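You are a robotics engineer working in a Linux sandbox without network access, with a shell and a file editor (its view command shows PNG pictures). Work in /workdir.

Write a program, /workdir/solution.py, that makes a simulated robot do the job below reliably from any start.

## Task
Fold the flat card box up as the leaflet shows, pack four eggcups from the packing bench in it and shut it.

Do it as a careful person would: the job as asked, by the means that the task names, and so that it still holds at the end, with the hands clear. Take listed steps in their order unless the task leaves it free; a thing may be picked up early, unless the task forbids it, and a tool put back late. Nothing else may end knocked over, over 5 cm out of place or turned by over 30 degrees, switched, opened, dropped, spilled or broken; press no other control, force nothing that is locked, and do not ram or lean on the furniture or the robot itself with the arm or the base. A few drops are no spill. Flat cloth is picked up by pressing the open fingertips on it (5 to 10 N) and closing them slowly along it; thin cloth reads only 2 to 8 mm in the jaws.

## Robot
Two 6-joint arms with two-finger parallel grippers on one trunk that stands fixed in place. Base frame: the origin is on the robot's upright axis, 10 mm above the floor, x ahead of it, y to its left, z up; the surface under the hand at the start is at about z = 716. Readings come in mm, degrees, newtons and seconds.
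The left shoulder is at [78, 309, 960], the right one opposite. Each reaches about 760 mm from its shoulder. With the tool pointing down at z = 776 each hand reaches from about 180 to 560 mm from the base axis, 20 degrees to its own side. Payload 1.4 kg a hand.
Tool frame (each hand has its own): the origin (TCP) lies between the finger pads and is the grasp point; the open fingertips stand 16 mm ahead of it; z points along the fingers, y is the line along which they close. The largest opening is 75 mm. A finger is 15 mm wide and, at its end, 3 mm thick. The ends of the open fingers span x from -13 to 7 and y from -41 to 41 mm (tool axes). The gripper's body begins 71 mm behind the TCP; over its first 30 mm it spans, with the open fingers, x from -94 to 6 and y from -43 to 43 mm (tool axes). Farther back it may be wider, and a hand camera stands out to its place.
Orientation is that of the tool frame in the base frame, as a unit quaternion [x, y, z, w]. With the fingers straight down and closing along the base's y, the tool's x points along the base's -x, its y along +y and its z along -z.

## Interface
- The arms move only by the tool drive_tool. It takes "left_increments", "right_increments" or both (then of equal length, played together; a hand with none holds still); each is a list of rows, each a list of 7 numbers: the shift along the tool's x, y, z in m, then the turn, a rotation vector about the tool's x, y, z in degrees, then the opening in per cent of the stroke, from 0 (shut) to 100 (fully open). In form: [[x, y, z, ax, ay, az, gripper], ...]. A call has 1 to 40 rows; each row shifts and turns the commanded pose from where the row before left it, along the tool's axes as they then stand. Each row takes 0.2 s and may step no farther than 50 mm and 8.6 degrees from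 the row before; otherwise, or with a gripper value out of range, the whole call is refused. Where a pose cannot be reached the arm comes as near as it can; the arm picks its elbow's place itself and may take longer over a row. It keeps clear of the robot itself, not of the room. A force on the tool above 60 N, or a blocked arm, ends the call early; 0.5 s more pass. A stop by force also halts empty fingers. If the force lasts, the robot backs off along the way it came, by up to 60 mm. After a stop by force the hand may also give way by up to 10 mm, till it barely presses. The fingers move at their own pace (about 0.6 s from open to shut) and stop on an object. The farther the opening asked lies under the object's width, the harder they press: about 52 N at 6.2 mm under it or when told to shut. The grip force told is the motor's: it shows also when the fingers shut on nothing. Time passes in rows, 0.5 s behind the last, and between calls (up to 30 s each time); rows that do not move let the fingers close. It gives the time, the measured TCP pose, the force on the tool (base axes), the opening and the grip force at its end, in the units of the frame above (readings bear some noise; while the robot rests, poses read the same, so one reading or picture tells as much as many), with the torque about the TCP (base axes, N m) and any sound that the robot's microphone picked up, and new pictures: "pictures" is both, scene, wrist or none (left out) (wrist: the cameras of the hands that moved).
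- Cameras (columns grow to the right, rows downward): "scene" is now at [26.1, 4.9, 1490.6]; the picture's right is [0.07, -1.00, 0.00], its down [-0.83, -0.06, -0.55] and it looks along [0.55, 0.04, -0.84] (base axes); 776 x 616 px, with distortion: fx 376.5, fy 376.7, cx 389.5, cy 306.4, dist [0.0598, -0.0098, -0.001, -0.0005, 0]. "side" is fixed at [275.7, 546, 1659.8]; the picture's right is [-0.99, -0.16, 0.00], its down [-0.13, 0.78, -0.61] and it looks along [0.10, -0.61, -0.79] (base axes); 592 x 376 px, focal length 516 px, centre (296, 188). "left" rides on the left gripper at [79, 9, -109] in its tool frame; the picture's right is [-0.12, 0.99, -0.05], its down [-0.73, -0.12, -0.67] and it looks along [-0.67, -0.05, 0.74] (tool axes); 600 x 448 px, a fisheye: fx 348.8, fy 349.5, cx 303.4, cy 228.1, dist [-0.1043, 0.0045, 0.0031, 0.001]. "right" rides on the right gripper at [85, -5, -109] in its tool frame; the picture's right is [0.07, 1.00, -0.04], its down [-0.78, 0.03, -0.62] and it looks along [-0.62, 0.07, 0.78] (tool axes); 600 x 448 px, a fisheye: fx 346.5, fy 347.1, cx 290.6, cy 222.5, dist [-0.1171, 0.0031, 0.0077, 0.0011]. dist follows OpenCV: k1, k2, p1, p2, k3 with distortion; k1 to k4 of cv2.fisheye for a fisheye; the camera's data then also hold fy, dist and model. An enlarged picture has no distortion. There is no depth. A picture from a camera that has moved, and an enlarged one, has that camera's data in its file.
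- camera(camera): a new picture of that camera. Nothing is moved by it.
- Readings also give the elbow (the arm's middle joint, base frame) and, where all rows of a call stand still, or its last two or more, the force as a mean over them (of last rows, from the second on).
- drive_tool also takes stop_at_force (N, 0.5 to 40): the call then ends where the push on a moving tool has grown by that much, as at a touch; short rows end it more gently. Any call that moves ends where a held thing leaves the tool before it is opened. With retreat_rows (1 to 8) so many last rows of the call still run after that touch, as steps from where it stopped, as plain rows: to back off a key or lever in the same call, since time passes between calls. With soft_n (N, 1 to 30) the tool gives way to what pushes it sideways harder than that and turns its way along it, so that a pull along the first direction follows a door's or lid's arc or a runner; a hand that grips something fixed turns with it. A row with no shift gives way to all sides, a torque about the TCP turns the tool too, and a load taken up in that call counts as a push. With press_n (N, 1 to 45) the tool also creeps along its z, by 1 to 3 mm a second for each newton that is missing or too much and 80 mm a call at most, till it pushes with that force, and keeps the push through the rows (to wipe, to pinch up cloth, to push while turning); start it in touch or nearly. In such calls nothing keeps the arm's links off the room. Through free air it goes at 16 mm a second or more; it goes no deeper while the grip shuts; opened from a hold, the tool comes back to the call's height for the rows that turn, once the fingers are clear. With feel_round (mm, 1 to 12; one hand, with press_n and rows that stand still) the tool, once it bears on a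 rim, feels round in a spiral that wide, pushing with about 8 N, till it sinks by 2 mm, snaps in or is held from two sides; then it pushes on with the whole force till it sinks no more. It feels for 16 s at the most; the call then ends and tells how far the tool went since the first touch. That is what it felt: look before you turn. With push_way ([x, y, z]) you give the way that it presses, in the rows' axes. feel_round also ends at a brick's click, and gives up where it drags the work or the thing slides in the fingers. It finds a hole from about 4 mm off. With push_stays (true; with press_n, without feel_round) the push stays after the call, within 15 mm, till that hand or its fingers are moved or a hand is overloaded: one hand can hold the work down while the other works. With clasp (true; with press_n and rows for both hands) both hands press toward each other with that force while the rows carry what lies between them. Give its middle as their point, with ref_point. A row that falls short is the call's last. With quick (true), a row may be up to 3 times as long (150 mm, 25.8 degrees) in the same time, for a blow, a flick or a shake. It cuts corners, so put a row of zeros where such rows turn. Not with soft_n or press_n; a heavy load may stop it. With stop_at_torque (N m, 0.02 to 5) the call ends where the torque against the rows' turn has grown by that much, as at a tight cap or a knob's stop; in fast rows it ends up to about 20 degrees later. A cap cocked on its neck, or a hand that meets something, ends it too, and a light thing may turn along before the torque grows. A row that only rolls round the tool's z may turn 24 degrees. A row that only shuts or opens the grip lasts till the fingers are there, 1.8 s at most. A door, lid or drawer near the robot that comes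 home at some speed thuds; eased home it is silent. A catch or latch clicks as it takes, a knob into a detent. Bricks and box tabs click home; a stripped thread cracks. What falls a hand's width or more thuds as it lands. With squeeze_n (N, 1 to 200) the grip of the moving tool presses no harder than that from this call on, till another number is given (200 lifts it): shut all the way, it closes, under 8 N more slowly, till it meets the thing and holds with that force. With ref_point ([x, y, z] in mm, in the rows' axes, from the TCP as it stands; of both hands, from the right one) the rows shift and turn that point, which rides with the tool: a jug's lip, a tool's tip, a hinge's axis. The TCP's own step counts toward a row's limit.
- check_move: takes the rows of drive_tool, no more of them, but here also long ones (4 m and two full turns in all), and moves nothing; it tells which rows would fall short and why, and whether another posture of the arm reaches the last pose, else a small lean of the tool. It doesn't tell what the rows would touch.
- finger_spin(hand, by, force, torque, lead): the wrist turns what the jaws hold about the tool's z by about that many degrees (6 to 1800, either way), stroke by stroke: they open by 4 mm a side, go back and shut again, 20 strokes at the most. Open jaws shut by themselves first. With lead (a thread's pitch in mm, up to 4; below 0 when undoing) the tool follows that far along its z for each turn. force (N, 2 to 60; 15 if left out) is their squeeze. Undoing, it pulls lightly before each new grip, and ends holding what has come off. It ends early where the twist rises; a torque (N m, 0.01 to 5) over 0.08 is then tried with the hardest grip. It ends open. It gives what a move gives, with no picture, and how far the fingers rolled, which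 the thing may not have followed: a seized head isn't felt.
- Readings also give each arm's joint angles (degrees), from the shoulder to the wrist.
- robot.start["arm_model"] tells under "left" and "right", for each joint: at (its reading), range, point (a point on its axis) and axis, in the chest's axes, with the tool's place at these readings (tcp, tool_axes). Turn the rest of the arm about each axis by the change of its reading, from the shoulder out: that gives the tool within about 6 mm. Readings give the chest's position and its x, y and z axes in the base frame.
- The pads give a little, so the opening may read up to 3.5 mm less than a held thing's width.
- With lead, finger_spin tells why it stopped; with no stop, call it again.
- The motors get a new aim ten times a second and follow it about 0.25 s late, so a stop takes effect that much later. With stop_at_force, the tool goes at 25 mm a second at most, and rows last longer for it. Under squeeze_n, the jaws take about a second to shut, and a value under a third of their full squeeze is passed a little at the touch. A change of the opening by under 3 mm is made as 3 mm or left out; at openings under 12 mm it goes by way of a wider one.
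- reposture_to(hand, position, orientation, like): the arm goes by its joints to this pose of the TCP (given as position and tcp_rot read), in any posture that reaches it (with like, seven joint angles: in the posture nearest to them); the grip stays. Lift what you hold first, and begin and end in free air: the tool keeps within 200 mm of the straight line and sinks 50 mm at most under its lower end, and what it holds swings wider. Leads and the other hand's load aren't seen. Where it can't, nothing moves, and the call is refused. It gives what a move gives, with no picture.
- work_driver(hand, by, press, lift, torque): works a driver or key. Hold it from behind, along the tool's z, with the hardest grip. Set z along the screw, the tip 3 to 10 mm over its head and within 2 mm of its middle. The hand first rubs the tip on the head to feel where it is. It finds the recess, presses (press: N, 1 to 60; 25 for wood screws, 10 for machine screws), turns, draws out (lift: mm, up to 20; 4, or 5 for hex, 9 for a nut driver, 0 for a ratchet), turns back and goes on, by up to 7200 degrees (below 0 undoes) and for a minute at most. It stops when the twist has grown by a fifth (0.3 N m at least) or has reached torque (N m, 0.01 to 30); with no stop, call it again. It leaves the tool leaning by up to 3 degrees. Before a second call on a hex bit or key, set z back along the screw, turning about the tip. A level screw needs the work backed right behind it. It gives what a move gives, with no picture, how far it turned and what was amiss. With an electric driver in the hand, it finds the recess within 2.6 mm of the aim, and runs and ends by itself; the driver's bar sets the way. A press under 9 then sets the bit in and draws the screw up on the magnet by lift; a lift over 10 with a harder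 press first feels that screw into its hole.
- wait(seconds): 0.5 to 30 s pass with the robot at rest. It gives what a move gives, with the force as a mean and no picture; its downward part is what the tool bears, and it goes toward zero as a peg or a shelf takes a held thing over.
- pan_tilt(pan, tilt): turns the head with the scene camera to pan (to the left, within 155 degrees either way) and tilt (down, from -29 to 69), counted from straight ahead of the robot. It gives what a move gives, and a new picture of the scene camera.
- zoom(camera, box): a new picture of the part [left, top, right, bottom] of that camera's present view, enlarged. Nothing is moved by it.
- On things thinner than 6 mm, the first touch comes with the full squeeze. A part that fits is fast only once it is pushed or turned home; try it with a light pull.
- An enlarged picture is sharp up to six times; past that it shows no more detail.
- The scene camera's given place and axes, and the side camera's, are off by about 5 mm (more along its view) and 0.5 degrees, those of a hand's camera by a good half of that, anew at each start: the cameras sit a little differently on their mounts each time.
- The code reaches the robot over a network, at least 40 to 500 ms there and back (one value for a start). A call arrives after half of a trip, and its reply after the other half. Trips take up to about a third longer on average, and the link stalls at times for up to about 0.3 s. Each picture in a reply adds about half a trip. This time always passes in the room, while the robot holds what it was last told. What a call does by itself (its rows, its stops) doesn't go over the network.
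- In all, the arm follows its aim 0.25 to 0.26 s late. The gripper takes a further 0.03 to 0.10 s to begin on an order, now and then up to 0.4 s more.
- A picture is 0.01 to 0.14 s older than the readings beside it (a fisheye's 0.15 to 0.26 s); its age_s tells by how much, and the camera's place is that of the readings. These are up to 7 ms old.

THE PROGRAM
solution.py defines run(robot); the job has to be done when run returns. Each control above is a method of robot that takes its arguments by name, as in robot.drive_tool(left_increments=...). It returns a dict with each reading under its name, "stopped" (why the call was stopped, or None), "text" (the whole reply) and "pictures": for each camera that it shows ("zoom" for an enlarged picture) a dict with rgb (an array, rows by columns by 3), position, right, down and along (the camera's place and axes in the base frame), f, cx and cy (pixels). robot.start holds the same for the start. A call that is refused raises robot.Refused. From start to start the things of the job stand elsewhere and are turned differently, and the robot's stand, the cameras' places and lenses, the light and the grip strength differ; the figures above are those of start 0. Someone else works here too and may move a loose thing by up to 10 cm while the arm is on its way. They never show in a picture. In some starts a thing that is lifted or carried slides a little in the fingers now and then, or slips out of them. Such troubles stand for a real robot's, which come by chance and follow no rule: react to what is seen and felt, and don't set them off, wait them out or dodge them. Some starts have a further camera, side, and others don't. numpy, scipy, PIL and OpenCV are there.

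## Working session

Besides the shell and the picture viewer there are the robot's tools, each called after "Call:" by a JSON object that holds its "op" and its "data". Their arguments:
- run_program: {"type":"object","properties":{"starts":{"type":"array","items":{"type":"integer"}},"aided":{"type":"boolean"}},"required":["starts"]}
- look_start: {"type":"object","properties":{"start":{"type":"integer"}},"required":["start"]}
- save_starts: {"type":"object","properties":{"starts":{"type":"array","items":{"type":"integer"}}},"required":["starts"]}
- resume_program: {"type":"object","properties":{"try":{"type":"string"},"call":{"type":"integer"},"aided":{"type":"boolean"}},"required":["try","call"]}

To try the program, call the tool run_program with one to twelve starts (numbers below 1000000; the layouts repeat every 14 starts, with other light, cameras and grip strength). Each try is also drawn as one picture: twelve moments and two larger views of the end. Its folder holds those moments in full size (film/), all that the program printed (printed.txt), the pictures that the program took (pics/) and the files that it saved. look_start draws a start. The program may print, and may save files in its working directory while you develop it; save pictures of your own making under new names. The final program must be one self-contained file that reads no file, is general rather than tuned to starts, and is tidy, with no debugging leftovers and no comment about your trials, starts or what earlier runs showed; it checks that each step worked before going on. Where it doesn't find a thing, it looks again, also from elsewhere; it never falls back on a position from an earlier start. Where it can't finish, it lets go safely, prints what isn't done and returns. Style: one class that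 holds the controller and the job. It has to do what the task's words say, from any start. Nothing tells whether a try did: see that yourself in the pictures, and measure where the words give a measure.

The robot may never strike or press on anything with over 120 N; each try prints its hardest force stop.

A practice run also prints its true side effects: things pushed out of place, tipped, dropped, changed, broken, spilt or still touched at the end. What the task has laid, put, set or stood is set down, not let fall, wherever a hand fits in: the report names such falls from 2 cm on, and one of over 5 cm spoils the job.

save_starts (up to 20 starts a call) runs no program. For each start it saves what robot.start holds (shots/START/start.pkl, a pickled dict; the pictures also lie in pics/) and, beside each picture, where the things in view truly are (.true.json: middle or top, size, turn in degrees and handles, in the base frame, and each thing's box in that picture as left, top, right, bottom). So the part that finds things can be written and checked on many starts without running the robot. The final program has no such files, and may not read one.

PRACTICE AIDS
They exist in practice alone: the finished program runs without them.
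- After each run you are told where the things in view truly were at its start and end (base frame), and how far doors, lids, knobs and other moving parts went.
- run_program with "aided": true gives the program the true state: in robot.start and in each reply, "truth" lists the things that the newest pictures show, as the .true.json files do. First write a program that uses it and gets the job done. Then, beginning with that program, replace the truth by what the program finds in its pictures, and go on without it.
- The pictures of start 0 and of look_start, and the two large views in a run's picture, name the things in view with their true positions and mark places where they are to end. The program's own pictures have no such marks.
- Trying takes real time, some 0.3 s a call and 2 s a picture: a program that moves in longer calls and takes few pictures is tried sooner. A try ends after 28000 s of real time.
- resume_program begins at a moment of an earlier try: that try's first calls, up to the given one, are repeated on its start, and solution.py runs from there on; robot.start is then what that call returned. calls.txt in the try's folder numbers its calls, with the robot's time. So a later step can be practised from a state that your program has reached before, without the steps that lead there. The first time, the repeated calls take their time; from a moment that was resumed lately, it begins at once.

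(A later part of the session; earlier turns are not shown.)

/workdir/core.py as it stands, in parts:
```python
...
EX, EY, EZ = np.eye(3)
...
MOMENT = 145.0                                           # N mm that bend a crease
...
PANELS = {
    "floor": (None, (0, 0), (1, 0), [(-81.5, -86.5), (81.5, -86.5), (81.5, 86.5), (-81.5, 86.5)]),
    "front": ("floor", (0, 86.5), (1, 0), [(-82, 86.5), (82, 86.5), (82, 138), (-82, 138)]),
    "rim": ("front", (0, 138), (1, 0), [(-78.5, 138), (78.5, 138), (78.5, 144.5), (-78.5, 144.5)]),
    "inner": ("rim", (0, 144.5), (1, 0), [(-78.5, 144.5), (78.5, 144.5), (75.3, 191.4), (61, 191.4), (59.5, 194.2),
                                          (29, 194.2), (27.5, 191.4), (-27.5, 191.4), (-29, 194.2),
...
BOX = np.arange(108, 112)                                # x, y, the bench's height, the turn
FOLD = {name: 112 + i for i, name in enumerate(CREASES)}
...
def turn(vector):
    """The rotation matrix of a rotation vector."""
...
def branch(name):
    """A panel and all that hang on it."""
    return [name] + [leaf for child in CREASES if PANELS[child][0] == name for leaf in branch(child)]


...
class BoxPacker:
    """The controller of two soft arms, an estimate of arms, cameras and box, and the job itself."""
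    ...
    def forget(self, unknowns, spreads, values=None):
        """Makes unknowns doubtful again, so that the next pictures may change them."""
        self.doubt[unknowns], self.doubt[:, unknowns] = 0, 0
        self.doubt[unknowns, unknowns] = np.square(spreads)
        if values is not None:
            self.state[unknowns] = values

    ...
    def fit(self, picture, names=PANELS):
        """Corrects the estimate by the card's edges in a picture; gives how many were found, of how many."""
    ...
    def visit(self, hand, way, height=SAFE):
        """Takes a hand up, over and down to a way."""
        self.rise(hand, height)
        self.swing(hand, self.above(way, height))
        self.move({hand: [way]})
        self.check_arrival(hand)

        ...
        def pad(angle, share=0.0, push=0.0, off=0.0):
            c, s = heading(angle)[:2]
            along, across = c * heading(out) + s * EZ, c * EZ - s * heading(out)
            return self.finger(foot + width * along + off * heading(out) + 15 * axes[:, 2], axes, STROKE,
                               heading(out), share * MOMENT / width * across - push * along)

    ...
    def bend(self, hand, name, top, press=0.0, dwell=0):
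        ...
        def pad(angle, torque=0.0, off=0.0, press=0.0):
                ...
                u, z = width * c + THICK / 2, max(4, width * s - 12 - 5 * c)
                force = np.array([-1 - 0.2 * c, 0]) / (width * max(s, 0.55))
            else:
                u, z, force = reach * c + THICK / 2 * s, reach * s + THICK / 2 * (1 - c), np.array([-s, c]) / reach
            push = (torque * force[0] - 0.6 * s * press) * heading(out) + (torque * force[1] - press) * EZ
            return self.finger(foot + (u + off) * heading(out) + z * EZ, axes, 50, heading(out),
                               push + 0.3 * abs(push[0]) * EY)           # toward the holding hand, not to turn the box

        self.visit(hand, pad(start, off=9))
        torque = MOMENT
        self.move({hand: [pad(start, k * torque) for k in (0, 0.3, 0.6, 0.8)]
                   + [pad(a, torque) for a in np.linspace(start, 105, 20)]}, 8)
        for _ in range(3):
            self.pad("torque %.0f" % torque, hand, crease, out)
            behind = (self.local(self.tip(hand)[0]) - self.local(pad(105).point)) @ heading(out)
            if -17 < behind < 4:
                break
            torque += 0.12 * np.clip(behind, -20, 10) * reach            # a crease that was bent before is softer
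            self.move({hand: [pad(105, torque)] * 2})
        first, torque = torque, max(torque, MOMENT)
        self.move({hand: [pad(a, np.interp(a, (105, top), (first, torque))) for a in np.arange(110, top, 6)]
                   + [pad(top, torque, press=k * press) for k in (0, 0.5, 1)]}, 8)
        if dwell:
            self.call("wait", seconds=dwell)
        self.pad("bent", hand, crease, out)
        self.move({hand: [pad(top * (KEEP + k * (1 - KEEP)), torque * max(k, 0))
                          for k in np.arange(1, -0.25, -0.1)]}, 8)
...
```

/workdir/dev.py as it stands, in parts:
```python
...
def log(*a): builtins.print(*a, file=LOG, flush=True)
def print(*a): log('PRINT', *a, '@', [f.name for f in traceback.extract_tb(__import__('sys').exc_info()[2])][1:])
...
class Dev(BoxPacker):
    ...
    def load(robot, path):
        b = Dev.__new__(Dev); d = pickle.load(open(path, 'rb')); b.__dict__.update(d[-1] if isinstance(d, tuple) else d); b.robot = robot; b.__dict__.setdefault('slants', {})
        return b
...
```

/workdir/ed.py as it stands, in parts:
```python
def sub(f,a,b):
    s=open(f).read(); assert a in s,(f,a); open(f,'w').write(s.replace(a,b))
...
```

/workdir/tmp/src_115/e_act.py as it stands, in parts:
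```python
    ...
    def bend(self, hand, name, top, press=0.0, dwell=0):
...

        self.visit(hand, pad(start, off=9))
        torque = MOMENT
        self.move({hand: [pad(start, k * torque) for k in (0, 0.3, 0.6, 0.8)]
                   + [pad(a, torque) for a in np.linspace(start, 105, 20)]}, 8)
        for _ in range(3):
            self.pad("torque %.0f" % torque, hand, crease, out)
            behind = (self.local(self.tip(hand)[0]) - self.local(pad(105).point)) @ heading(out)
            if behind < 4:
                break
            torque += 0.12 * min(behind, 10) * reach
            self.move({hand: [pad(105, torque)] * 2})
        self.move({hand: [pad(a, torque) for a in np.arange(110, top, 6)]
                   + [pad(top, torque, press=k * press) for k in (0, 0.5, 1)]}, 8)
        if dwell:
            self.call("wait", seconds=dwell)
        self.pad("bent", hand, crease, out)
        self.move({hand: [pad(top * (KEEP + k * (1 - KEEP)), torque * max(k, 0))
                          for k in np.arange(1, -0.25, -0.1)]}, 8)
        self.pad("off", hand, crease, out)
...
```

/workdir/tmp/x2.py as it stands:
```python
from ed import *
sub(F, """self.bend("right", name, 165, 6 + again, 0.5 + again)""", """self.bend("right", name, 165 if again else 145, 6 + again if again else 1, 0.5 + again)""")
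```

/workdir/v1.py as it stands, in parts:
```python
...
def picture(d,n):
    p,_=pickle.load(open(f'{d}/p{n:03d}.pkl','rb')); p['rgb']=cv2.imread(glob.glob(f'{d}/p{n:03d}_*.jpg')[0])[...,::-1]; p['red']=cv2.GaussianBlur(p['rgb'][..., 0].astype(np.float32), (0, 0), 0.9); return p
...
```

```bash
cd /workdir; grep -E '^    \. |PRINT|GAVE' runs/125_start259/log.txt | sed -E 's/front=.*(FW=[0-9.?]+).*(NW=[0-9.?]+)/\1 \2/' | cut -c1-170 | head -40
```

```text
    . 478 torque 145 u -3.3 v -19 z 32.9 Fu -4.5 Fv 2.7 Fz -4.0 g 50.0 2 T[387 -13 741 3 t6] FW=102.4 NW=22.9
    . 480 bent u -24.0 v -19 z 18.8 Fu -3.3 Fv 1.7 Fz -5.8 g 50.0 2 T[387 -13 741 3 t6] FW=150.9 NW=22.9
    . 481 off u 19.1 v -19 z 24.4 Fu -0.0 Fv 0.9 Fz -1.9 g 49.6 0 T[387 -13 741 3 t6] FW=83.0 NW=22.9
    . 498 torque 145 u -28.0 v -11 z 26.6 Fu -2.7 Fv 1.1 Fz -2.2 g 49.8 1 T[388 -12 744 2 t8] FW=142.0 NW=22.9
    . 499 torque 74 u -20.9 v -12 z 28.6 Fu -1.1 Fv 0.2 Fz -0.9 g 49.8 0 T[388 -12 744 2 t8] FW=131.4 NW=22.9
    . 501 bent u -31.4 v -12 z 8.0 Fu -2.8 Fv -0.4 Fz -9.6 g 49.8 2 T[388 -12 744 2 t8] FW=172.0 NW=22.9
    . 502 off u 12.8 v -14 z 27.9 Fu 0.3 Fv 0.2 Fz -1.9 g 49.6 0 T[388 -12 744 2 t8] FW=98.9 NW=22.9
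    . 519 torque 145 u -2.8 v 15 z 30.2 Fu -4.9 Fv -1.5 Fz -1.9 g 50.0 2 T[388 -11 744 2 t8] FW=98.9 NW=104.3
    . 521 bent u -21.9 v 15 z 18.3 Fu -3.2 Fv -1.1 Fz -5.8 g 49.8 1 T[388 -11 744 2 t8] FW=98.9 NW=148.4
    . 522 off u 18.7 v 15 z 25.2 Fu -0.1 Fv -0.3 Fz -1.2 g 49.6 0 T[388 -11 744 2 t8] FW=98.9 NW=80.5
    . 540 torque 145 u -50.5 v 34 z 36.8 Fu -0.7 Fv -1.0 Fz -2.7 g 49.6 0 T[388 -10 746 2 t9] FW=98.9 NW=80.5
    . 541 torque 74 u -34.6 v 33 z 35.8 Fu -0.2 Fv -0.2 Fz -1.9 g 49.6 0 T[388 -10 746 2 t9] FW=98.9 NW=80.5
    . 542 torque 3 u -12.1 v 33 z 32.6 Fu -0.3 Fv -0.4 Fz -3.2 g 49.6 0 T[388 -10 746 2 t9] FW=98.9 NW=80.5
    . 544 bent u -38.4 v 38 z 4.0 Fu -0.8 Fv -0.1 Fz -7.6 g 49.6 0 T[388 -10 746 2 t9] FW=98.9 NW=80.5
    . 545 off u 6.9 v 36 z 30.3 Fu -0.0 Fv -0.8 Fz -2.2 g 49.6 0 T[388 -10 746 2 t9] FW=98.9 NW=68.0
    . 570 torque 145 u -52.6 v -16 z 38.3 Fu 0.1 Fv -0.1 Fz -0.3 g 49.6 0 T[385 -1 740 3 t5] FW=98.9 NW=80.5
    . 571 torque 74 u -34.1 v -13 z 35.5 Fu -0.0 Fv -0.4 Fz -2.1 g 49.6 0 T[385 -1 740 3 t5] FW=98.9 NW=80.5
    . 572 torque 3 u -10.2 v -10 z 32.4 Fu -0.1 Fv -0.5 Fz -2.2 g 49.6 0 T[385 -1 739 3 t5] FW=98.9 NW=80.5
    . 574 bent u -38.1 v -5 z 3.7 Fu -0.9 Fv -0.5 Fz -9.4 g 49.6 0 T[385 -1 738 3 t4] FW=98.9 NW=80.5
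    . 575 off u 5.6 v -9 z 28.9 Fu 0.3 Fv -0.7 Fz -1.7 g 49.6 0 T[385 -1 738 3 t4] FW=98.9 NW=67.9
    . 592 torque 145 u -50.8 v 12 z 36.9 Fu -0.1 Fv -0.3 Fz -0.9 g 49.6 0 T[384 0 740 3 t5] FW=98.8 NW=80.5
    . 593 torque 74 u -34.6 v 13 z 35.4 Fu 0.0 Fv -0.5 Fz -2.8 g 49.6 0 T[384 0 740 3 t5] FW=98.8 NW=80.5
    . 594 torque 3 u -8.3 v 14 z 33.2 Fu -0.5 Fv -0.7 Fz -3.6 g 49.6 0 T[384 0 740 3 t5] FW=98.8 NW=80.5
    . 596 bent u -39.7 v 20 z 3.9 Fu -1.1 Fv -0.6 Fz -10.8 g 49.6 0 T[384 0 740 3 t5] FW=98.8 NW=80.5
    . 597 off u 5.6 v 15 z 29.1 Fu 0.4 Fv -0.3 Fz -1.0 g 49.6 0 T[384 0 740 3 t5] FW=98.8 NW=67.5
PRINT While trying to fold the lid's wings and flap: the near wing does not stay folded @ ['fold_lid', 'fold']
    . 614 torque 145 u -52.6 v 11 z 38.0 Fu -0.7 Fv -0.7 Fz -2.5 g 49.6 0 T[384 0 741 3 t6] FW=98.8 NW=80.5
    . 615 torque 74 u -33.8 v 13 z 35.2 Fu -0.4 Fv -0.9 Fz -4.2 g 49.6 0 T[384 0 741 3 t6] FW=98.8 NW=80.5
    . 616 torque 3 u -12.0 v 15 z 32.0 Fu -0.0 Fv -0.8 Fz -4.1 g 49.6 0 T[384 0 741 3 t6] FW=98.8 NW=80.5
    . 618 bent u -54.8 v 15 z 18.9 Fu 0.2 Fv -0.2 Fz -2.9 g 49.6 0 T[384 0 741 3 t6] FW=98.8 NW=80.5
    . 619 off u 8.1 v 14 z 27.9 Fu 0.1 Fv -0.8 Fz -3.5 g 49.6 0 T[384 0 741 3 t6] FW=98.8 NW=58.9
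    . 636 torque 145 u -49.8 v -18 z 38.1 Fu 0.2 Fv 0.5 Fz 0.7 g 51.0 0 T[382 3 739 3 t5] FW=98.8 NW=80.5
    . 637 torque 74 u -34.1 v -15 z 34.2 Fu 0.3 Fv 0.2 Fz -0.6 g 51.0 0 T[382 3 739 3 t5] FW=98.8 NW=80.5
    . 638 torque 3 u -11.6 v -11 z 31.8 Fu -0.1 Fv -0.6 Fz -3.3 g 51.0 0 T[382 3 739 3 t5] FW=98.8 NW=80.5
    . 640 bent u -37.6 v -7 z 3.9 Fu -0.7 Fv -0.1 Fz -7.9 g 51.2 0 T[382 3 739 3 t5] FW=98.8 NW=80.5
    . 641 off u 5.6 v -10 z 28.7 Fu 0.4 Fv -0.5 Fz -1.9 g 51.0 0 T[382 3 739 3 t5] FW=98.8 NW=67.8
    . 658 torque 145 u -53.3 v 10 z 38.2 Fu -0.6 Fv -0.5 Fz -2.4 g 51.0 0 T[382 4 740 3 t6] FW=98.8 NW=80.5
    . 659 torque 74 u -36.9 v 12 z 36.6 Fu -0.7 Fv -1.3 Fz -5.4 g 51.0 0 T[382 4 740 3 t6] FW=98.8 NW=80.5
    . 660 torque 3 u -10.0 v 14 z 32.2 Fu -0.0 Fv -0.3 Fz -2.5 g 51.0 0 T[382 4 740 3 t6] FW=98.8 NW=80.5
    . 662 bent u -38.5 v 19 z 3.8 Fu -0.8 Fv -0.1 Fz -8.6 g 51.2 0 T[382 4 740 3 t6] FW=98.8 NW=80.5
```

```bash
cd /workdir; cat v1.py; cat tmp/g1.py; grep -n -A28 'def measure' e4.py e5.py dev.py | head -60; grep -n -A8 'def overview' src/d_see.py; grep -n -A4 'def branch' src/a_base.py
```

```text
import pickle,glob,sys,os,time
from core import *
np.set_printoptions(precision=1,suppress=True,linewidth=200)
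def short(n): return ''.join(w[0] for w in n.split()).upper() if ' ' in n else n
def picture(d,n):
    p,_=pickle.load(open(f'{d}/p{n:03d}.pkl','rb')); p['rgb']=cv2.imread(glob.glob(f'{d}/p{n:03d}_*.jpg')[0])[...,::-1]; p['red']=cv2.GaussianBlur(p['rgb'][..., 0].astype(np.float32), (0, 0), 0.9); return p
def case(f,cls=BoxPacker):
    d,n=os.path.dirname(f),int(os.path.basename(f)[1:-4]); cams,folds,st=pickle.load(open(f,'rb'))
    if not folds or not os.path.exists(f'{d}/t{n:03d}.pkl'): return
    T,fresh=pickle.load(open(f'{d}/t{n:03d}.pkl','rb'))
    if not any(k in fresh for k in folds): return
    b=cls.__new__(cls); b.__dict__.update(st); P={c:picture(d,c if isinstance(c,int) else n+1+i) for i,c in enumerate(cams)}
    folds={k:v[1] if isinstance(v,tuple) else v for k,v in folds.items()}; m=b.measure; b.measure=lambda c,f:m([P[x] for x in c],f)
    return b,cams,folds,{k:T[k]['now'] for k in T if k in FOLD},fresh,P
def one(f):
    c=case(f)
    if not c: return
    b,cams,folds,T,fresh,P=c
    for k in T:
        if k not in folds and k in fresh and abs(T[k]-b.state[FOLD[k]])>12: b.state[FOLD[k]]=T[k]
    ok=b.measure(cams,folds)
    return f,ok,[(k,b.state[FOLD[k]],T[k]) for k in folds if k in fresh]
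if __name__=='__main__':
    from multiprocessing import Pool
    F=sorted(f for a in sys.argv[1:] for f in glob.glob(f'runs/{a}*/m*.pkl')); F=[f for f in F if not any(s in f and lo<int(f[-7:-4])<hi for s,lo,hi in (('067_start1/',265,999),('067_start13',420,999),('067_start5',260,420),('065_start4',640,999),('067_start7',490,999),('067_start4',580,999)))]; t=time.time()
    R=[r for r in Pool(2).map(one,F) if r]; E={}
    for f,ok,L in R:
        if ok:
            for k,a,tr in L: E.setdefault(short(k),[]).append(a-tr)
    print(' | '.join(f[5:-4].replace('_start','s').replace('/m',':')+' '+('' if ok else 'LOST ')+' '.join('%s=%.0f(%.0f)'%(short(k),a,tr) for k,a,tr in L if abs(a-tr)>6) for f,ok,L in R if not ok or any(abs(a-tr)>6 for k,a,tr in L)))
    print(len(R),'cases %.0fs'%(time.time()-t),' '.join('%s n%d %.1f±%.1f'%(k,len(e),np.median(e),1.5*np.median(np.abs(e-np.median(e)))) for k,e in E.items()))
import feas,glob,re
from feas import *
def load(path):
    b=D.__new__(D); d=pickle.load(open(path,'rb')); b.__dict__.update(d[-1] if isinstance(d,tuple) else d); b.robot=R; b.out=[]; return b
if __name__=='__main__':
  for d in sorted(glob.glob('/workdir/runs/086_*')+glob.glob('/workdir/runs/082_*')+glob.glob('/workdir/runs/076_*')):
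    L=open(d+'/log.txt').read(); m=re.search(r'\. (\d+) s 0.*\n.*s 4 (.*?) g ',L)
    if not m: continue
    n=int(m[1]); f=max(p for p in glob.glob(d+'/p???.pkl') if int(p[-7:-4])<n)
    b=load(f); rec=[]
    def play(tracks,**o):
        BoxPacker.play(b,tracks,**o)
        B=[b.balls(h,b.goal[h],b.grip[h],b.true_pose(h,b.goal[h])) for h in HANDS]
        G=np.linalg.norm(B[0][:,None,:3]-B[1][:,:3],axis=2)-B[0][:,None,3]-B[1][:,3]
        A=b.balls('right',b.goal['right']+b.give('right',b.goal['right'],b.force['right']),0)
        rec.append('g%.0f%s a%.0f q%s'%(G.min(),np.unravel_index(G.argmin(),G.shape),b.gap(B[0],A),b.goal['left'].round()))
    b.play=play; b.roll_hem('left')
    p,A=b.tip('right',b.goal['right'])
    print(d[-12:],m[2],'R',b.local(p)[:2].round(),A[:,2].round(2)*10); print('     ',*[r.replace('np.int64','') for r in rec[-4:-2]])
  print(b.model['left']['range'].T)
dev.py:45:    def measure(self, cameras, folds):
dev.py-46-        self.fits = (); n = self.ncall; pickle.dump(([p['n'] for p in cameras], folds, self.dump()), open('m%03d.pkl' % n, 'wb'))
dev.py-47-        self.fresh = set().union(*[p['fresh'] for p in cameras])
dev.py-48-        r = BoxPacker.measure(self, cameras, folds)
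dev.py-49-        d = (self.state[BOX[[0, 1, 3]]] - truebox(self)) if self.fresh and '' in self.T else ''
dev.py-50-        pickle.dump((self.T, self.fresh), open('t%03d.pkl' % n, 'wb'))
dev.py-51-        log(n, 'LOOK', *self.fits[-len(cameras):], self.state[BOX[[0, 1, 3]]], 'err', d, *['%s=%.0f(%s)' % (short(k), self.state[FOLD[k]], '%.0f' % self.T[k]['now'] if k in self.fresh else '') for k in CREASES if k in folds or (k in self.fresh and abs(self.T[k]['now'] - self.state[FOLD[k]]) > 6)], '' if r else 'LOST')
dev.py-52-        return r
dev.py-53-    npack = 0
dev.py-54-    def carry(self, cup, place):
dev.py-55-        if INJECT and self.packed(place) and not self.packed(cup):
dev.py-56-            self.npack += 1; g = np.random.default_rng(int(abs(self.robot.start['left_position'][0]) * 10 + self.robot.start['pictures']['scene']['f'] * 100))
dev.py-57-            if self.npack == g.integers(1, 5):
dev.py-58-                d = np.array([np.sign(self.local(place)[0]) * g.uniform(13, 17), g.uniform(-3, 3), 0]); place = place + d; log('   INJECT', d)
dev.py-59-        if self.packed(cup): log('   RESEAT', self.local(cup))
dev.py-60-        r = BoxPacker.carry(self, cup, place); log(self.ncall, 'carry', cup[:2], place[:2], r); return r
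dev.py-61-    def drag(self, place):
dev.py-62-        log(self.ncall, 'drag', np.array(place)); BoxPacker.drag(self, place)
dev.py-63-    def gauge_mount(self, hand):
dev.py-64-        BoxPacker.gauge_mount(self, hand); log('   mount', hand, self.state[MOUNT[hand]])
dev.py-65-    def tell(self, tag, hand, *names):
dev.py-66-        log(self.ncall, tag, hand[0], self.local(self.tip(hand)[0]), 'F', turn(-self.state[BOX[3]] * EZ) @ self.felt(hand), self.truth(*names))
dev.py-67-    watch = (); tags = ()
dev.py-68-    def pad(self, tag, hand, crease, out, side=1):
dev.py-69-        if self.watch and tag.split()[0] in self.tags: self.shoot(hand, None if tag == 'L' else (160, 90, 440, 300))
dev.py-70-        q = self.joints(hand); L = self.levers(hand, q); Wr = np.linalg.solve(L / STIFFNESS[:, None], self.strain(hand) - self.slack_slopes(hand, q) @ self.slack[hand][0])
dev.py-71-        p, A = self.tip(hand); o = heading(out + self.state[BOX[3]])
dev.py-72-        p = self.local(p + A[:, 1] * np.sign(A[:, 1] @ o) * side * self.reply[hand + '_opening'] / 2 - A[:, 0] * np.clip(60 * A[2, 0], -7, 6)) - np.r_[crease, 0]; F = self.felt(hand)
dev.py-73-        log('    .', self.ncall, tag, 'u %.1f v %.0f z %.1f Fu %.1f Fv %.1f Fz %.1f' % (p @ heading(out), p @ heading(out + 90), p[2], F @ o, F @ np.cross(EZ, o), F[2]), 'g %.1f %.0f' % (self.reply[hand + '_opening'], self.reply[hand + '_grasp_force']), self.truth(*self.watch) if self.fresh else '')
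238:    def overview(self):
239-        """An enlarged picture of the box from the head."""
240-        at = self.pixels(self.scene, np.vstack(self.corners()))
241-        half = max(np.ptp(at, axis=0) / (2, 1.6)) + 22
242-        return self.shoot("scene", np.tile((at.min(0) + at.max(0)) / 2, 2) + half * np.array([-1, -0.8, 1, 0.8]))
243-
244-    def find_paper(self, picture):
245-        """The places that white things such as the leaflet cover: as light as the card, but bluer."""
246-        view = cv2.blur(self.bench_map(picture), (3, 3))[::4, ::4]
146:def branch(name):
147-    """A panel and all that hang on it."""
148-    return [name] + [leaf for child in CREASES if PANELS[child][0] == name for leaf in branch(child)]
149-
150-
```

```bash
cd /workdir; cat > tmp/h1.py <<'E'
import re,glob,pickle,copy,sys
from v1 import *
def job(a):
    d,n,err,est=a
    cams,folds,st=pickle.load(open(f'{d}/m{n:03d}.pkl','rb'))
    true=est-err; out=[]
    for names in (None, PANELS, branch('back')):
        b=BoxPacker.__new__(BoxPacker); b.__dict__.update(copy.deepcopy(st)); p=picture(d,cams[0]); r=''
        if names:
            b.forget(list(FOLD.values()),1.5); b.forget(BOX[[0,1,3]],(8,8,3)); r=b.fit(p,names)
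        s=b.state[BOX[[0,1,3]]]
        # error at the wings' middle
        e=(s[:2]+(turn(s[2]*EZ)@[0,-225,0])[:2])-(true[:2]+(turn(true[2]*EZ)@[0,-225,0])[:2])
        out.append((e,r))
    return d,n,out
J=[]
for d in sorted(glob.glob('runs/11[34]_*')+glob.glob('runs/12[45]_*')):
    t=open(d+'/log.txt').read()
    if '125' not in d:
        if 'checkpoint fold_back' not in t: continue
        t=t.split('checkpoint fold_back')[1].split('checkpoint fold_lid')[0]
    for m in list(re.finditer(r'(\d+) LOOK s\S+ \[(.*?)\] err \[(.*?)\].*\n +\. \d+ torque 145',t))[:4]:
        if os.path.exists(f'{d}/m{int(m[1]):03d}.pkl'): J.append((d,int(m[1]),np.array(m[3].split(),float),np.array(m[2].split(),float)))
from multiprocessing import Pool
R=Pool(2).map(job,J)
for k in range(3):
    E=np.array([r[2][k][0] for r in R]); print(k,len(E),'mean',E.mean(0),'sd',E.std(0),'min',E.min(0),'max',E.max(0))
print([r[2][2][1] for r in R][::3]); print(sum(r[2][2][1][0]==0 for r in R))
for r in R:
    if '259' in r[0] or '237' in r[0]: print(r)
E
./py tmp/h1.py
```

```text
0 97 mean [2.9 1.3] sd [4.9 3.4] min [-8.5 -4.7] max [15.  10.2]
1 97 mean [2.2 1.7] sd [4.9 3.7] min [-8.5 -5.7] max [14.  11.7]
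2 97 mean [1.6 2.1] sd [4.9 3.1] min [-8.8 -3. ] max [13.6 10.6]
[(87, 93), (86, 91), (96, 99), (94, 125), (89, 95), (100, 113), (88, 104), (94, 107), (102, 112), (81, 102), (80, 104), (91, 119), (88, 108), (99, 119), (93, 108), (90, 108), (91, 108), (97, 119), (84, 87), (93, 97), (85, 88), (91, 96), (83, 104), (93, 97), (87, 92), (83, 88), (92, 97), (88, 93), (87, 92), (94, 99), (85, 92), (87, 92), (96, 128)]
0
('runs/114_start237', 535, [(array([-0.6, -0.8]), ''), (array([ 0.9, -3. ]), (95, 171)), (array([-1.5, -0.7]), (81, 84))])
('runs/114_start237', 555, [(array([-0.5, -0.8]), ''), (array([ 0.7, -2.6]), (89, 188)), (array([-1. , -0.9]), (83, 104))])
('runs/114_start237', 575, [(array([ 2.1, -3.9]), ''), (array([-0.4, -1.9]), (156, 190)), (array([-1.2, -1.3]), (89, 97))])
('runs/114_start237', 595, [(array([-0.5, -1.7]), ''), (array([-0.2, -2. ]), (155, 172)), (array([-1. , -1.5]), (82, 86))])
('runs/124_start259', 475, [(array([-0.3, -0.7]), ''), (array([ 0.6, -2.8]), (90, 186)), (array([-1.6, -0.4]), (85, 90))])
('runs/124_start259', 495, [(array([ 2.1, -1.7]), ''), (array([-0.5, -0.1]), (98, 183)), (array([-1.2, -0.3]), (87, 92))])
('runs/124_start259', 515, [(array([ 1.7, -0.2]), ''), (array([-2. ,  0.4]), (83, 183)), (array([-2.9,  0.5]), (87, 92))])
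('runs/124_start259', 535, [(array([2.9, 0.2]), ''), (array([-1.1,  1.3]), (70, 164)), (array([-1.7,  0.6]), (86, 92))])
('runs/125_start259', 495, [(array([-0. , -1.3]), ''), (array([-2.2,  0.5]), (96, 183)), (array([-2.8,  0. ]), (87, 92))])
('runs/125_start259', 516, [(array([ 0.6, -1.3]), ''), (array([ 1.1, -2.6]), (83, 192)), (array([-1.2, -0.2]), (84, 89))])
('runs/125_start259', 537, [(array([-0.4, -0.9]), ''), (array([-0.4, -1.6]), (104, 213)), (array([-1. , -0.7]), (82, 111))])
('runs/125_start259', 567, [(array([-3.6, -4.1]), ''), (array([-1.2, -3.1]), (92, 216)), (array([-2.6, -0.2]), (96, 128))])
```

```bash
cd /workdir; grep -E 'LOOK|!!|>>' runs/125_start259/log.txt | cut -c1-150 | sed -n 5,22p; sed -n 534,541p runs/125_start259/calls.txt; cat src/c_move.py | sed -n 1,200p | grep -v DEV
```

```text
   !! gap 13 trunk 110
   !! gap 13 trunk 110
487 LOOK s108/184 r66/75 [393.3 -11.5   0.6] err [ 6.1  1.4 -2.1] FW=85(83) 
491 LOOK s225/308 [389.8 -13.1   1.7] err [ 2.8 -1.1 -1.3] 
495 LOOK s100/183 [394.4 -11.3  -0. ] err [ 6.7  0.6 -2.2] back=-0(8) 
   !! gap 11 trunk 110
   !! gap 11 trunk 110
508 LOOK s113/184 r49/92 [394.2 -11.2   0. ] err [ 6.5  0.7 -2.1] back=-0(8) FW=101(99) 
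512 LOOK s201/269 [390.4 -12.4   1.2] err [ 2.4 -1.4 -0.8] 
516 LOOK s87/192 [394.1 -14.8   0.6] err [ 6.4 -3.6 -1.1] back=-1(8) 
528 LOOK s96/205 r68/148 [393.9 -16.1   0.9] err [ 6.3 -5.  -0.8] back=-2(8) NW=79(80) 
532 LOOK s0/296 [393.9 -16.1   0.9] err [ 6.9 -6.1 -1.1] LOST
533 LOOK s219/296 [390.  -10.9   1. ] err [ 3.  -0.9 -1. ] back=9() 
537 LOOK s96/215 [391.  -13.    0.9] err [ 3.4 -2.9 -0.8] back=-1(9) 
551 LOOK s0/235 r75/146 [392.5  -5.6  -0.4] err [ 4.9  4.5 -2.1] back=-0(9) NW=68(68) 
555 LOOK s172/319 [390.2  -9.5   0.8] err [ 2.2 -0.5 -0.2] 
559 LOOK s0/236 [390.2  -9.5   0.8] err [ 3.8 -4.6 -1.4] back=0(8) LOST
563 LOOK s197/293 [388.6  -5.2   1.2] err [ 2.6 -1.2 -0.8] 
534 1381.5 s drive_tool
535 1383.1 s drive_tool
536 1385.1 s drive_tool
537 1385.1 s zoom
538 1392.7 s drive_tool
539 1393.8 s drive_tool
540 1399.5 s drive_tool
541 1400.5 s drive_tool
    # ------------------------------------------------------------------ motion

    def play(self, tracks, **options):
        """Drives the hands along steps of (joint angles, opening, force), leading friction and load by the aim."""
        for hand, other in OTHER.items():
            if other not in tracks and self.force[other][2] < -10:      # a hand that holds braces against the other
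                tracks = {**tracks, other: [(self.goal[other], self.grip[other],
                                             np.r_[-0.85 * force[:2], self.force[other][2:]])
                                            for _, _, force in tracks[hand]]}
        rows = [(i, row) for i, step in enumerate(zip(*tracks.values())) for row in self.rows(dict(zip(tracks, step)))]
        for first in range(0, len(rows), 40):
            self.call("drive_tool", **options,
                      **{hand + "_increments": [row[hand] for _, row in rows[first:first + 40]] for hand in tracks})
            trouble = self.reply["stopped"] or next((key for key in self.reply if "out of reach" in key), None)
            if trouble:
                for hand in sorted(tracks, key=lambda hand: -self.force[hand][2]):
                    self.settle(hand)
                if "held thing" not in trouble:
                    raise RuntimeError(f"a move was cut short: {trouble}")
                done = rows[min(first + int(re.search(r"\d+", trouble)[0]), len(rows)) - 1][0]
                return self.play({hand: track[done + 1:] or track[-1:] for hand, track in tracks.items()}, **options)

    def settle(self, hand):
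        """Tells a hand to be where it is, so that it bears no load and its aim is known."""
        self.aim[hand], self.goal[hand], self.force[hand] = self.read_pose(hand), self.joints(hand), FREE
        with suppress(self.robot.Refused):
            self.call("reposture_to", hand=hand, position=self.reply[hand + "_position"],
                      orientation=self.reply[hand + "_tcp_rot"], like=self.reply[hand + "_joint angles"])

    def rows(self, step):
        """The robot's rows that take the hands on to a step."""
        moves = {}
        for hand, (q, grip, force) in step.items():
            self.lead[hand] = np.clip(self.lead[hand] + 12 * (q - self.goal[hand]), -1, 1)
            self.goal[hand], self.grip[hand], self.force[hand] = q, grip, force
            told = q + self.slack_slopes(hand, q) @ self.slack[hand][0] + self.give(hand, q, force)
            told = np.clip(told, *(self.model[hand]["range"] + (3, -3)).T)
            (start, was), self.aim[hand] = self.aim[hand], self.chain(hand, told)[:2]
            moves[hand] = (was.T @ (self.aim[hand][0] - start), turn_vector(was.T @ self.aim[hand][1]))
        parts = 1 + int(np.max(np.linalg.norm(list(moves.values()), axis=2) / (49, 8.5)))
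        return [{hand: np.r_[shift @ turn(spin * i / parts) / parts / 1000, spin / parts,
                             100 * self.grip[hand] / STROKE].tolist() for hand, (shift, spin) in moves.items()}
                for i in range(parts)]

    def give(self, hand, q, force):
        """How far the joints' aims must lie beyond them for the hand to exert a force."""
        levers = self.levers(hand, q)
        give = levers @ force / STIFFNESS
        give /= max(1, np.abs(give).max() / GIVE[0], np.linalg.norm(np.radians(give) @ levers[:, :3]) / GIVE[1])
        return give * (1 + FLEX * STIFFNESS)

    def call(self, control, **arguments):
        reply = getattr(self.robot, control)(**arguments)
        self.clicks += "".join(re.findall(r"heard.*", reply["text"])).count("click")
        if "left_position" in reply:
            self.reply = reply
        return reply

    def move(self, ways, pace=20.0, **options):
        """Takes the hands through their lists of ways in straight lines, in step, by pace mm a row."""
        tracks = {hand: [] for hand in ways}
        last = {hand: Way(*self.tip(hand, self.goal[hand]), self.grip[hand], self.force[hand]) for hand in ways}
        for k in range(max(len(w) for w in ways.values())):
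            ahead = {hand: w[min(k, len(w) - 1)] for hand, w in ways.items()}
            spins = {hand: turn_vector(last[hand].axes.T @ way.axes) for hand, way in ahead.items()}
            parts = 1 + int(max(max(np.linalg.norm(way.point - last[hand].point) / pace,
                                    np.linalg.norm(spins[hand]) / min(7.0, pace)) for hand, way in ahead.items()))
            for hand, way in ahead.items():
                old, q = last[hand], tracks[hand][-1][0] if tracks[hand] else self.goal[hand]
                way = way._replace(grip=old.grip if way.grip is None else way.grip)
                for t in np.arange(1, parts + 1) / parts:
                    q, miss = self.solve(hand, old.point + t * (way.point - old.point),
                                         old.axes @ turn(t * spins[hand]), q)
                    if miss > 3:
                        raise RuntimeError(f"the {hand} hand cannot reach {way.point.round()}")
                    tracks[hand].append((q, way.grip, old.force + t * (way.force - old.force)))
                last[hand] = way
        self.play(tracks, **options)

    def swing(self, hand, way):
        """Takes a hand through free air by its joints, without letting it dip."""
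        start, (end, miss) = self.goal[hand], self.solve(hand, way.point, way.axes)
        if miss > 3:
            raise RuntimeError(f"the {hand} hand cannot reach {way.point.round()}")
        path = np.linspace(start, end, 3 + int(np.abs((end - start) / [4, 4, 5, 6, 6, 7]).max()))
        poses = [self.tip(hand, q) for q in path]
        heights = np.array([point[2] - self.hang(axes) for point, axes in poses])
        lifts = np.maximum(np.linspace(heights[0], heights[-1], len(path)) - heights, 0)
        self.play({hand: [(self.solve(hand, point + lift * EZ, axes, q)[0],
                           self.grip[hand] if way.grip is None else way.grip, FREE)
                          for q, (point, axes), lift in zip(path, poses, lifts)][1:]})
        self.gauge_slack(hand)

    def slack_slopes(self, hand, q):
        """How the joints' shortfall in free air grows with their friction, their sag and the aim's offset."""
        _, _, points, pivots, _ = self.chain(hand, q)
        twists = np.vstack([np.radians(np.cross(pivots, (400, 0, 760) - points)).T, pivots.T])
        return np.hstack([np.diag(self.lead[hand]), np.eye(6), np.linalg.inv(twists)])

    def gauge_slack(self, hand):
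        """Learns from the shortfall that a move through free air has left."""
        q, (slack, doubt) = self.goal[hand], self.slack[hand]
        slopes, scatter = self.slack_slopes(hand, q), np.linalg.inv(self.levers(hand, q).T) * np.repeat((30, 0.15), 3)
        gain = doubt @ slopes.T @ np.linalg.inv(slopes @ doubt @ slopes.T + scatter @ scatter.T + 0.02 * np.eye(6))
        self.slack[hand] = (slack + gain @ (self.strain(hand) - slopes @ slack),
                            doubt - gain @ slopes @ doubt + SLACK[1] / 400)
```

```bash
cd /workdir; cat > tmp/x1.py <<'E'
from ed import *
sub(E, """            if -17 < behind < 4:
                break
            torque += 0.12 * np.clip(behind, -20, 10) * reach            # a crease that was bent before is softer
""", """            if behind < 4:
                break
            torque += 0.12 * min(behind, 10) * reach
""")
sub(E, """        torque = MOMENT
""", """        torque = MOMENT * (0.4 if "wing" in name and start > 55 else 1)  # a wing that was bent before yields early
""")
sub(E, "self.visit(hand, pad(start, off=9))", "self.visit(hand, pad(start, off=max(9, start / 6)))")
E
./py tmp/x1.py;  cp src/f_job.py tmp/f_job_keep.py; ./py tmp/x2.py; ./mk.sh fold_lid; cp tmp/f_job_keep.py src/f_job.py
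```

```text
(no output)
```

Call:
{"op": "resume_program", "data": {"try": "124_start259", "call": 467, "aided": true}}

```text
start 259: the program ran to its end; ended at 1470 s after 99 calls; force stops 0; side effects: cup box lid is still touched; picture: runs/126_start259/film.png
truly, at the start (base frame, mm): flat card box middle [410.0, -264.0, 732.0], turned -178.0 degrees; eggcup middle [476.0, -15.0, 748.0], turned 152.0 degrees; flat card box inside top [410.0, -265.0, 733.0], turned -178.0 degrees; eggcup middle [283.0, -34.0, 748.0], turned 6.0 degrees; eggcup middle [377.0, 135.0, 748.0], turned 31.0 degrees; eggcup middle [589.0, 118.0, 748.0], turned -136.0 degrees; flat card box right front ear middle [299.0, -156.0, 732.0], turned to -0.0 degrees (shut 90.0, open 0.0); flat card box front wall middle [405.0, -151.0, 732.0], turned to -0.0 degrees (shut 90.0, open 0.0); flat card box wall top middle [404.0, -122.0, 732.0], turned to -0.0 degrees (shut 90.0, open 0.0); flat card box inner wall middle [403.0, -94.0, 732.0], turned to -0.0 degrees (shut 90.0, open 0.0); flat card box right side middle [303.0, -268.0, 732.0], turned to -0.0 degrees (shut 90.0, open 0.0); flat card box left front ear middle [512.0, -147.0, 732.0], turned to -0.0 degrees (shut 90.0, open 0.0); flat card box right back ear middle [308.0, -380.0, 732.0], turned to 0.0 degrees (shut 90.0, open 0.0); flat card box left side middle [517.0, -259.0, 732.0], turned to -0.0 degrees (shut 90.0, open 0.0); flat card box back wall middle [415.0, -376.0, 732.0], turned to -0.0 degrees (shut 90.0, open 0.0); paperweight middle [295.0, 743.0, 777.0], turned 3.0 degrees
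truly, at the end (base frame, mm): flat card box middle [387.0, -11.0, 745.0], turned -178.0 degrees; eggcup middle [600.0, 297.0, 748.0], turned -178.0 degrees; flat card box inside top [387.0, -12.0, 746.0], turned -178.0 degrees; eggcup middle [598.0, 220.0, 748.0], turned 46.0 degrees; eggcup middle [658.0, 153.0, 748.0], turned 58.0 degrees; eggcup middle [589.0, 118.0, 748.0], turned -136.0 degrees; flat card box lid middle [395.0, -229.0, 732.0], turned to 0.0 degrees (shut 90.0, open 0.0); flat card box back wall middle [391.0, -122.0, 732.0], turned to 8.8 degrees (shut 90.0, open 0.0); flat card box right lid wing middle [321.0, -235.0, 751.0], turned to 97.7 degrees (shut 90.0, open 0.0); flat card box left lid wing middle [469.0, -229.0, 751.0], turned to 98.2 degrees (shut 90.0, open 0.0); flat card box right back ear middle [337.0, -101.0, 757.0], turned to 86.2 degrees (shut 90.0, open 0.0); flat card box left back ear middle [443.0, -98.0, 757.0], turned to 83.9 degrees (shut 90.0, open 0.0); flat card box lid flap middle [398.0, -321.0, 750.0], turned to 58.4 degrees (shut 90.0, open 0.0); flat card box right side middle [305.0, -18.0, 770.0], turned to 89.2 degrees (shut 90.0, open 0.0); flat card box left side middle [468.0, -11.0, 770.0], turned to 90.4 degrees (shut 90.0, open 0.0); flat card box inner wall middle [384.0, 64.0, 783.0], turned to 91.2 degrees (shut 90.0, open 0.0)
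truly, parts that move: flat card box right front ear turns from 90 (shut) to 0 (open) degrees: -0 at the start, -69.3 to 148.3 on the way, 89.6 at the end; flat card box front wall turns from 90 (shut) to 0 (open) degrees: -0 at the start, -0.1 to 90.5 on the way, 89.4 at the end; flat card box wall top turns from 90 (shut) to 0 (open) degrees: -0 at the start, -0.3 to 89.5 on the way, 88 at the end; flat card box inner wall turns from 90 (shut) to 0 (open) degrees: -0 at the start, -0.1 to 128.7 on the way, 91.2 at the end; flat card box right side turns from 90 (shut) to 0 (open) degrees: -0 at the start, -0 to 158.1 on the way, 89.2 at the end; flat card box left front ear turns from 90 (shut) to 0 (open) degrees: -0 at the start, -39.5 to 151.1 on the way, 89.6 at the end; flat card box right back ear turns from 90 (shut) to 0 (open) degrees: 0 at the start, -69.2 to 148.6 on the way, 86.2 at the end; flat card box left side turns from 90 (shut) to 0 (open) degrees: -0 at the start, -0 to 150.3 on the way, 90.4 at the end
```

```bash
cd /workdir; grep -E '^    \. |PRINT|GAVE' runs/126_start259/log.txt | sed -E 's/front=.*(FW=[0-9.?]+).*(NW=[0-9.?]+)/\1 \2/' | cut -c1-170 | head -24
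```

```text
    . 478 torque 145 u -4.3 v -18 z 32.9 Fu -4.6 Fv 2.5 Fz -3.5 g 50.0 3 T[387 -13 741 3 t6] FW=104.4 NW=22.9
    . 480 bent u -24.4 v -18 z 18.6 Fu -3.2 Fv 1.6 Fz -5.5 g 50.0 2 T[387 -13 741 3 t6] FW=151.4 NW=22.9
    . 481 off u 19.2 v -19 z 24.2 Fu 0.1 Fv 0.9 Fz -2.1 g 49.6 0 T[387 -13 741 3 t6] FW=82.4 NW=22.9
    . 498 torque 58 u -6.1 v -17 z 29.8 Fu -1.9 Fv 1.1 Fz -1.5 g 49.8 0 T[387 -13 744 2 t8] FW=106.5 NW=22.9
    . 500 bent u -26.0 v -17 z 7.8 Fu -2.8 Fv 0.8 Fz -10.8 g 49.8 1 T[387 -13 744 2 t8] FW=172.0 NW=22.9
    . 501 off u 11.3 v -16 z 28.8 Fu 0.2 Fv 0.5 Fz -0.9 g 49.6 0 T[387 -13 744 2 t8] FW=98.3 NW=22.9
    . 518 torque 145 u -5.5 v 14 z 30.5 Fu -4.8 Fv -1.4 Fz -1.8 g 50.0 3 T[387 -12 743 2 t8] FW=98.3 NW=104.9
    . 520 bent u -24.5 v 14 z 18.8 Fu -3.1 Fv -1.0 Fz -6.0 g 49.8 2 T[387 -12 743 2 t8] FW=98.3 NW=148.1
    . 521 off u 17.0 v 14 z 25.5 Fu 0.0 Fv 0.1 Fz -0.5 g 49.6 0 T[387 -12 743 2 t8] FW=98.3 NW=80.8
    . 538 torque 58 u -6.4 v 16 z 30.7 Fu -1.8 Fv -0.7 Fz -0.7 g 49.8 1 T[387 -11 744 2 t8] FW=98.3 NW=108.6
    . 540 bent u -27.9 v 16 z 7.5 Fu -2.1 Fv -0.6 Fz -11.1 g 49.8 1 T[387 -11 744 2 t8] FW=98.3 NW=172.0
    . 541 off u 11.5 v 15 z 28.9 Fu -0.4 Fv -0.6 Fz -2.8 g 49.6 0 T[387 -11 744 2 t8] FW=98.3 NW=97.7
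    . 558 torque 145 u -9.8 v 8 z 27.2 Fu -4.0 Fv 0.5 Fz -1.8 g 50.0 2 T[387 -11 745 2 t9] FW=98.2 NW=97.7
    . 559 bent u -10.0 v 8 z 27.2 Fu -4.0 Fv 0.5 Fz -1.8 g 49.8 1 T[387 -11 745 2 t9] FW=98.2 NW=97.7
    . 560 off u 28.6 v 9 z 16.1 Fu -0.1 Fv 1.5 Fz -2.8 g 49.6 0 T[387 -11 745 2 t9] FW=98.2 NW=97.7
```

```bash
cd /workdir; grep -n 'self.bend("right", name, 165' src/f_job.py; grep -n 'squeeze_n=9\|foot + 15' src/e_act.py; ./mk.sh; ./py feas.py 398,-5,0 | tail -3; python3 fin.py; python3 lint.py; wc -l solution.py; grep -n -E 'DEV|log\(|pickle|open\(|truth|self\.pad\(|self\.tell' solution.py; cp solution.py tmp/final_127.py; rm -rf tmp/src_127; cp -r src tmp/src_127; diff tmp/final_115.py solution.py | grep -c '^[<>]'; grep -n -A42 'def bend' solution.py
```

```text
301:                      lambda again: self.bend("right", name, 165, 6 + again, 0.5 + again))
526:        return Way(foot + 15 * EZ + (0.5 + 12 * np.tan(np.radians(lean))) * heading(yaw), down(yaw, lean, yaw), grip)
556:        self.move({"left": [over(pick, 0)] * 5}, squeeze_n=9)
398.0 -5.0 0.0 prise:AIM24 prise:-1t prise:AIM12 view:AIM26 view:AIM25 hold:1x
1693 lines; over 120: []
unused globals {'run'}
unused members {'__init__'}
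undefined members set()
tuck_ears unused {'again'}
fold_front unused {'again'}
fold_front act unused args {'again'}
lift_lid unused {'again'}
no docstring: ['unit', 'skew', 'turn_vector', 'heading', 'bearing', 'panel_at', '__init__', 'read_pose', 'levers', 'gap', 'call', 'pixels', 'behind_arms', 'check_arrival', 'packed', 'run']
1692 solution.py
712:        light, rings = np.log(cv2.GaussianBlur(view[..., 1:].mean(2), (0, 0), 1.2) + 20), np.zeros((4, *view.shape[:2]))
733:        view = np.log(cv2.blur(self.bench_map(picture, CUP_RADIUS, corner, free.shape, 1.0), (3, 3)) + 10)
756:        light, edges = np.log(picture["rgb"] + 20.0), []
807:            room = min(room, -4 * np.log(np.exp(-rooms / 4).sum()))
61
965:    def bend(self, hand, name, top, press=0.0, dwell=0):
966-        """Pushes a raised panel over to the angle top and lets it come back slowly."""
967-        (out, width), start = FLAPS[name], self.state[FOLD[name]]
968-        axes, foot = self.stance(name, 0)
969-        reach = width - 12
970-
971-        def pad(angle, torque=0.0, off=0.0, press=0.0):
972-            c, s = heading(angle)[:2]
973-            if angle <= 90:
974-                u, z = width * c + THICK / 2, max(4, width * s - 12 - 5 * c)
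975-                force = np.array([-1 - 0.2 * c, 0]) / (width * max(s, 0.55))
976-            else:
977-                u, z, force = reach * c + THICK / 2 * s, reach * s + THICK / 2 * (1 - c), np.array([-s, c]) / reach
978-            push = (torque * force[0] - 0.6 * s * press) * heading(out) + (torque * force[1] - press) * EZ
979-            return self.finger(foot + (u + off) * heading(out) + z * EZ, axes, 50, heading(out),
980-                               push + 0.3 * abs(push[0]) * EY)           # toward the holding hand, not to turn the box
981-
982-        self.visit(hand, pad(start, off=max(9, start / 6)))
983-        torque = MOMENT * (0.4 if "wing" in name and start > 55 else 1)  # a wing that was bent before yields early
984-        self.move({hand: [pad(start, k * torque) for k in (0, 0.3, 0.6, 0.8)]
985-                   + [pad(a, torque) for a in np.linspace(start, 105, 20)]}, 8)
986-        for _ in range(3):
987-            behind = (self.local(self.tip(hand)[0]) - self.local(pad(105).point)) @ heading(out)
988-            if behind < 4:
989-                break
990-            torque += 0.12 * min(behind, 10) * reach
991-            self.move({hand: [pad(105, torque)] * 2})
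992-        first, torque = torque, max(torque, MOMENT)
993-        self.move({hand: [pad(a, np.interp(a, (105, top), (first, torque))) for a in np.arange(110, top, 6)]
994-                   + [pad(top, torque, press=k * press) for k in (0, 0.5, 1)]}, 8)
995-        if dwell:
996-            self.call("wait", seconds=dwell)
997-        self.move({hand: [pad(top * (KEEP + k * (1 - KEEP)), torque * max(k, 0))
998-                          for k in np.arange(1, -0.25, -0.1)]}, 8)
999-        self.rise(hand)
1000-
1001-    def tuck(self, hand, across, along, top=157):
1002-        """One finger takes an ear round its crease, low down at first; then the other backs the side from outside."""
1003-        ear = ("far" if across > 0 else "near") + (" front ear" if along > 0 else " back ear")
1004-        start, out, ahead = np.clip(self.state[FOLD[ear]], -48, -40), across * EX, along * EY
1005-        crease = 80 * out + 83 * ahead
1006-
1007-        def jaws(tilt, angle, push=0.0, off=0.0):
```

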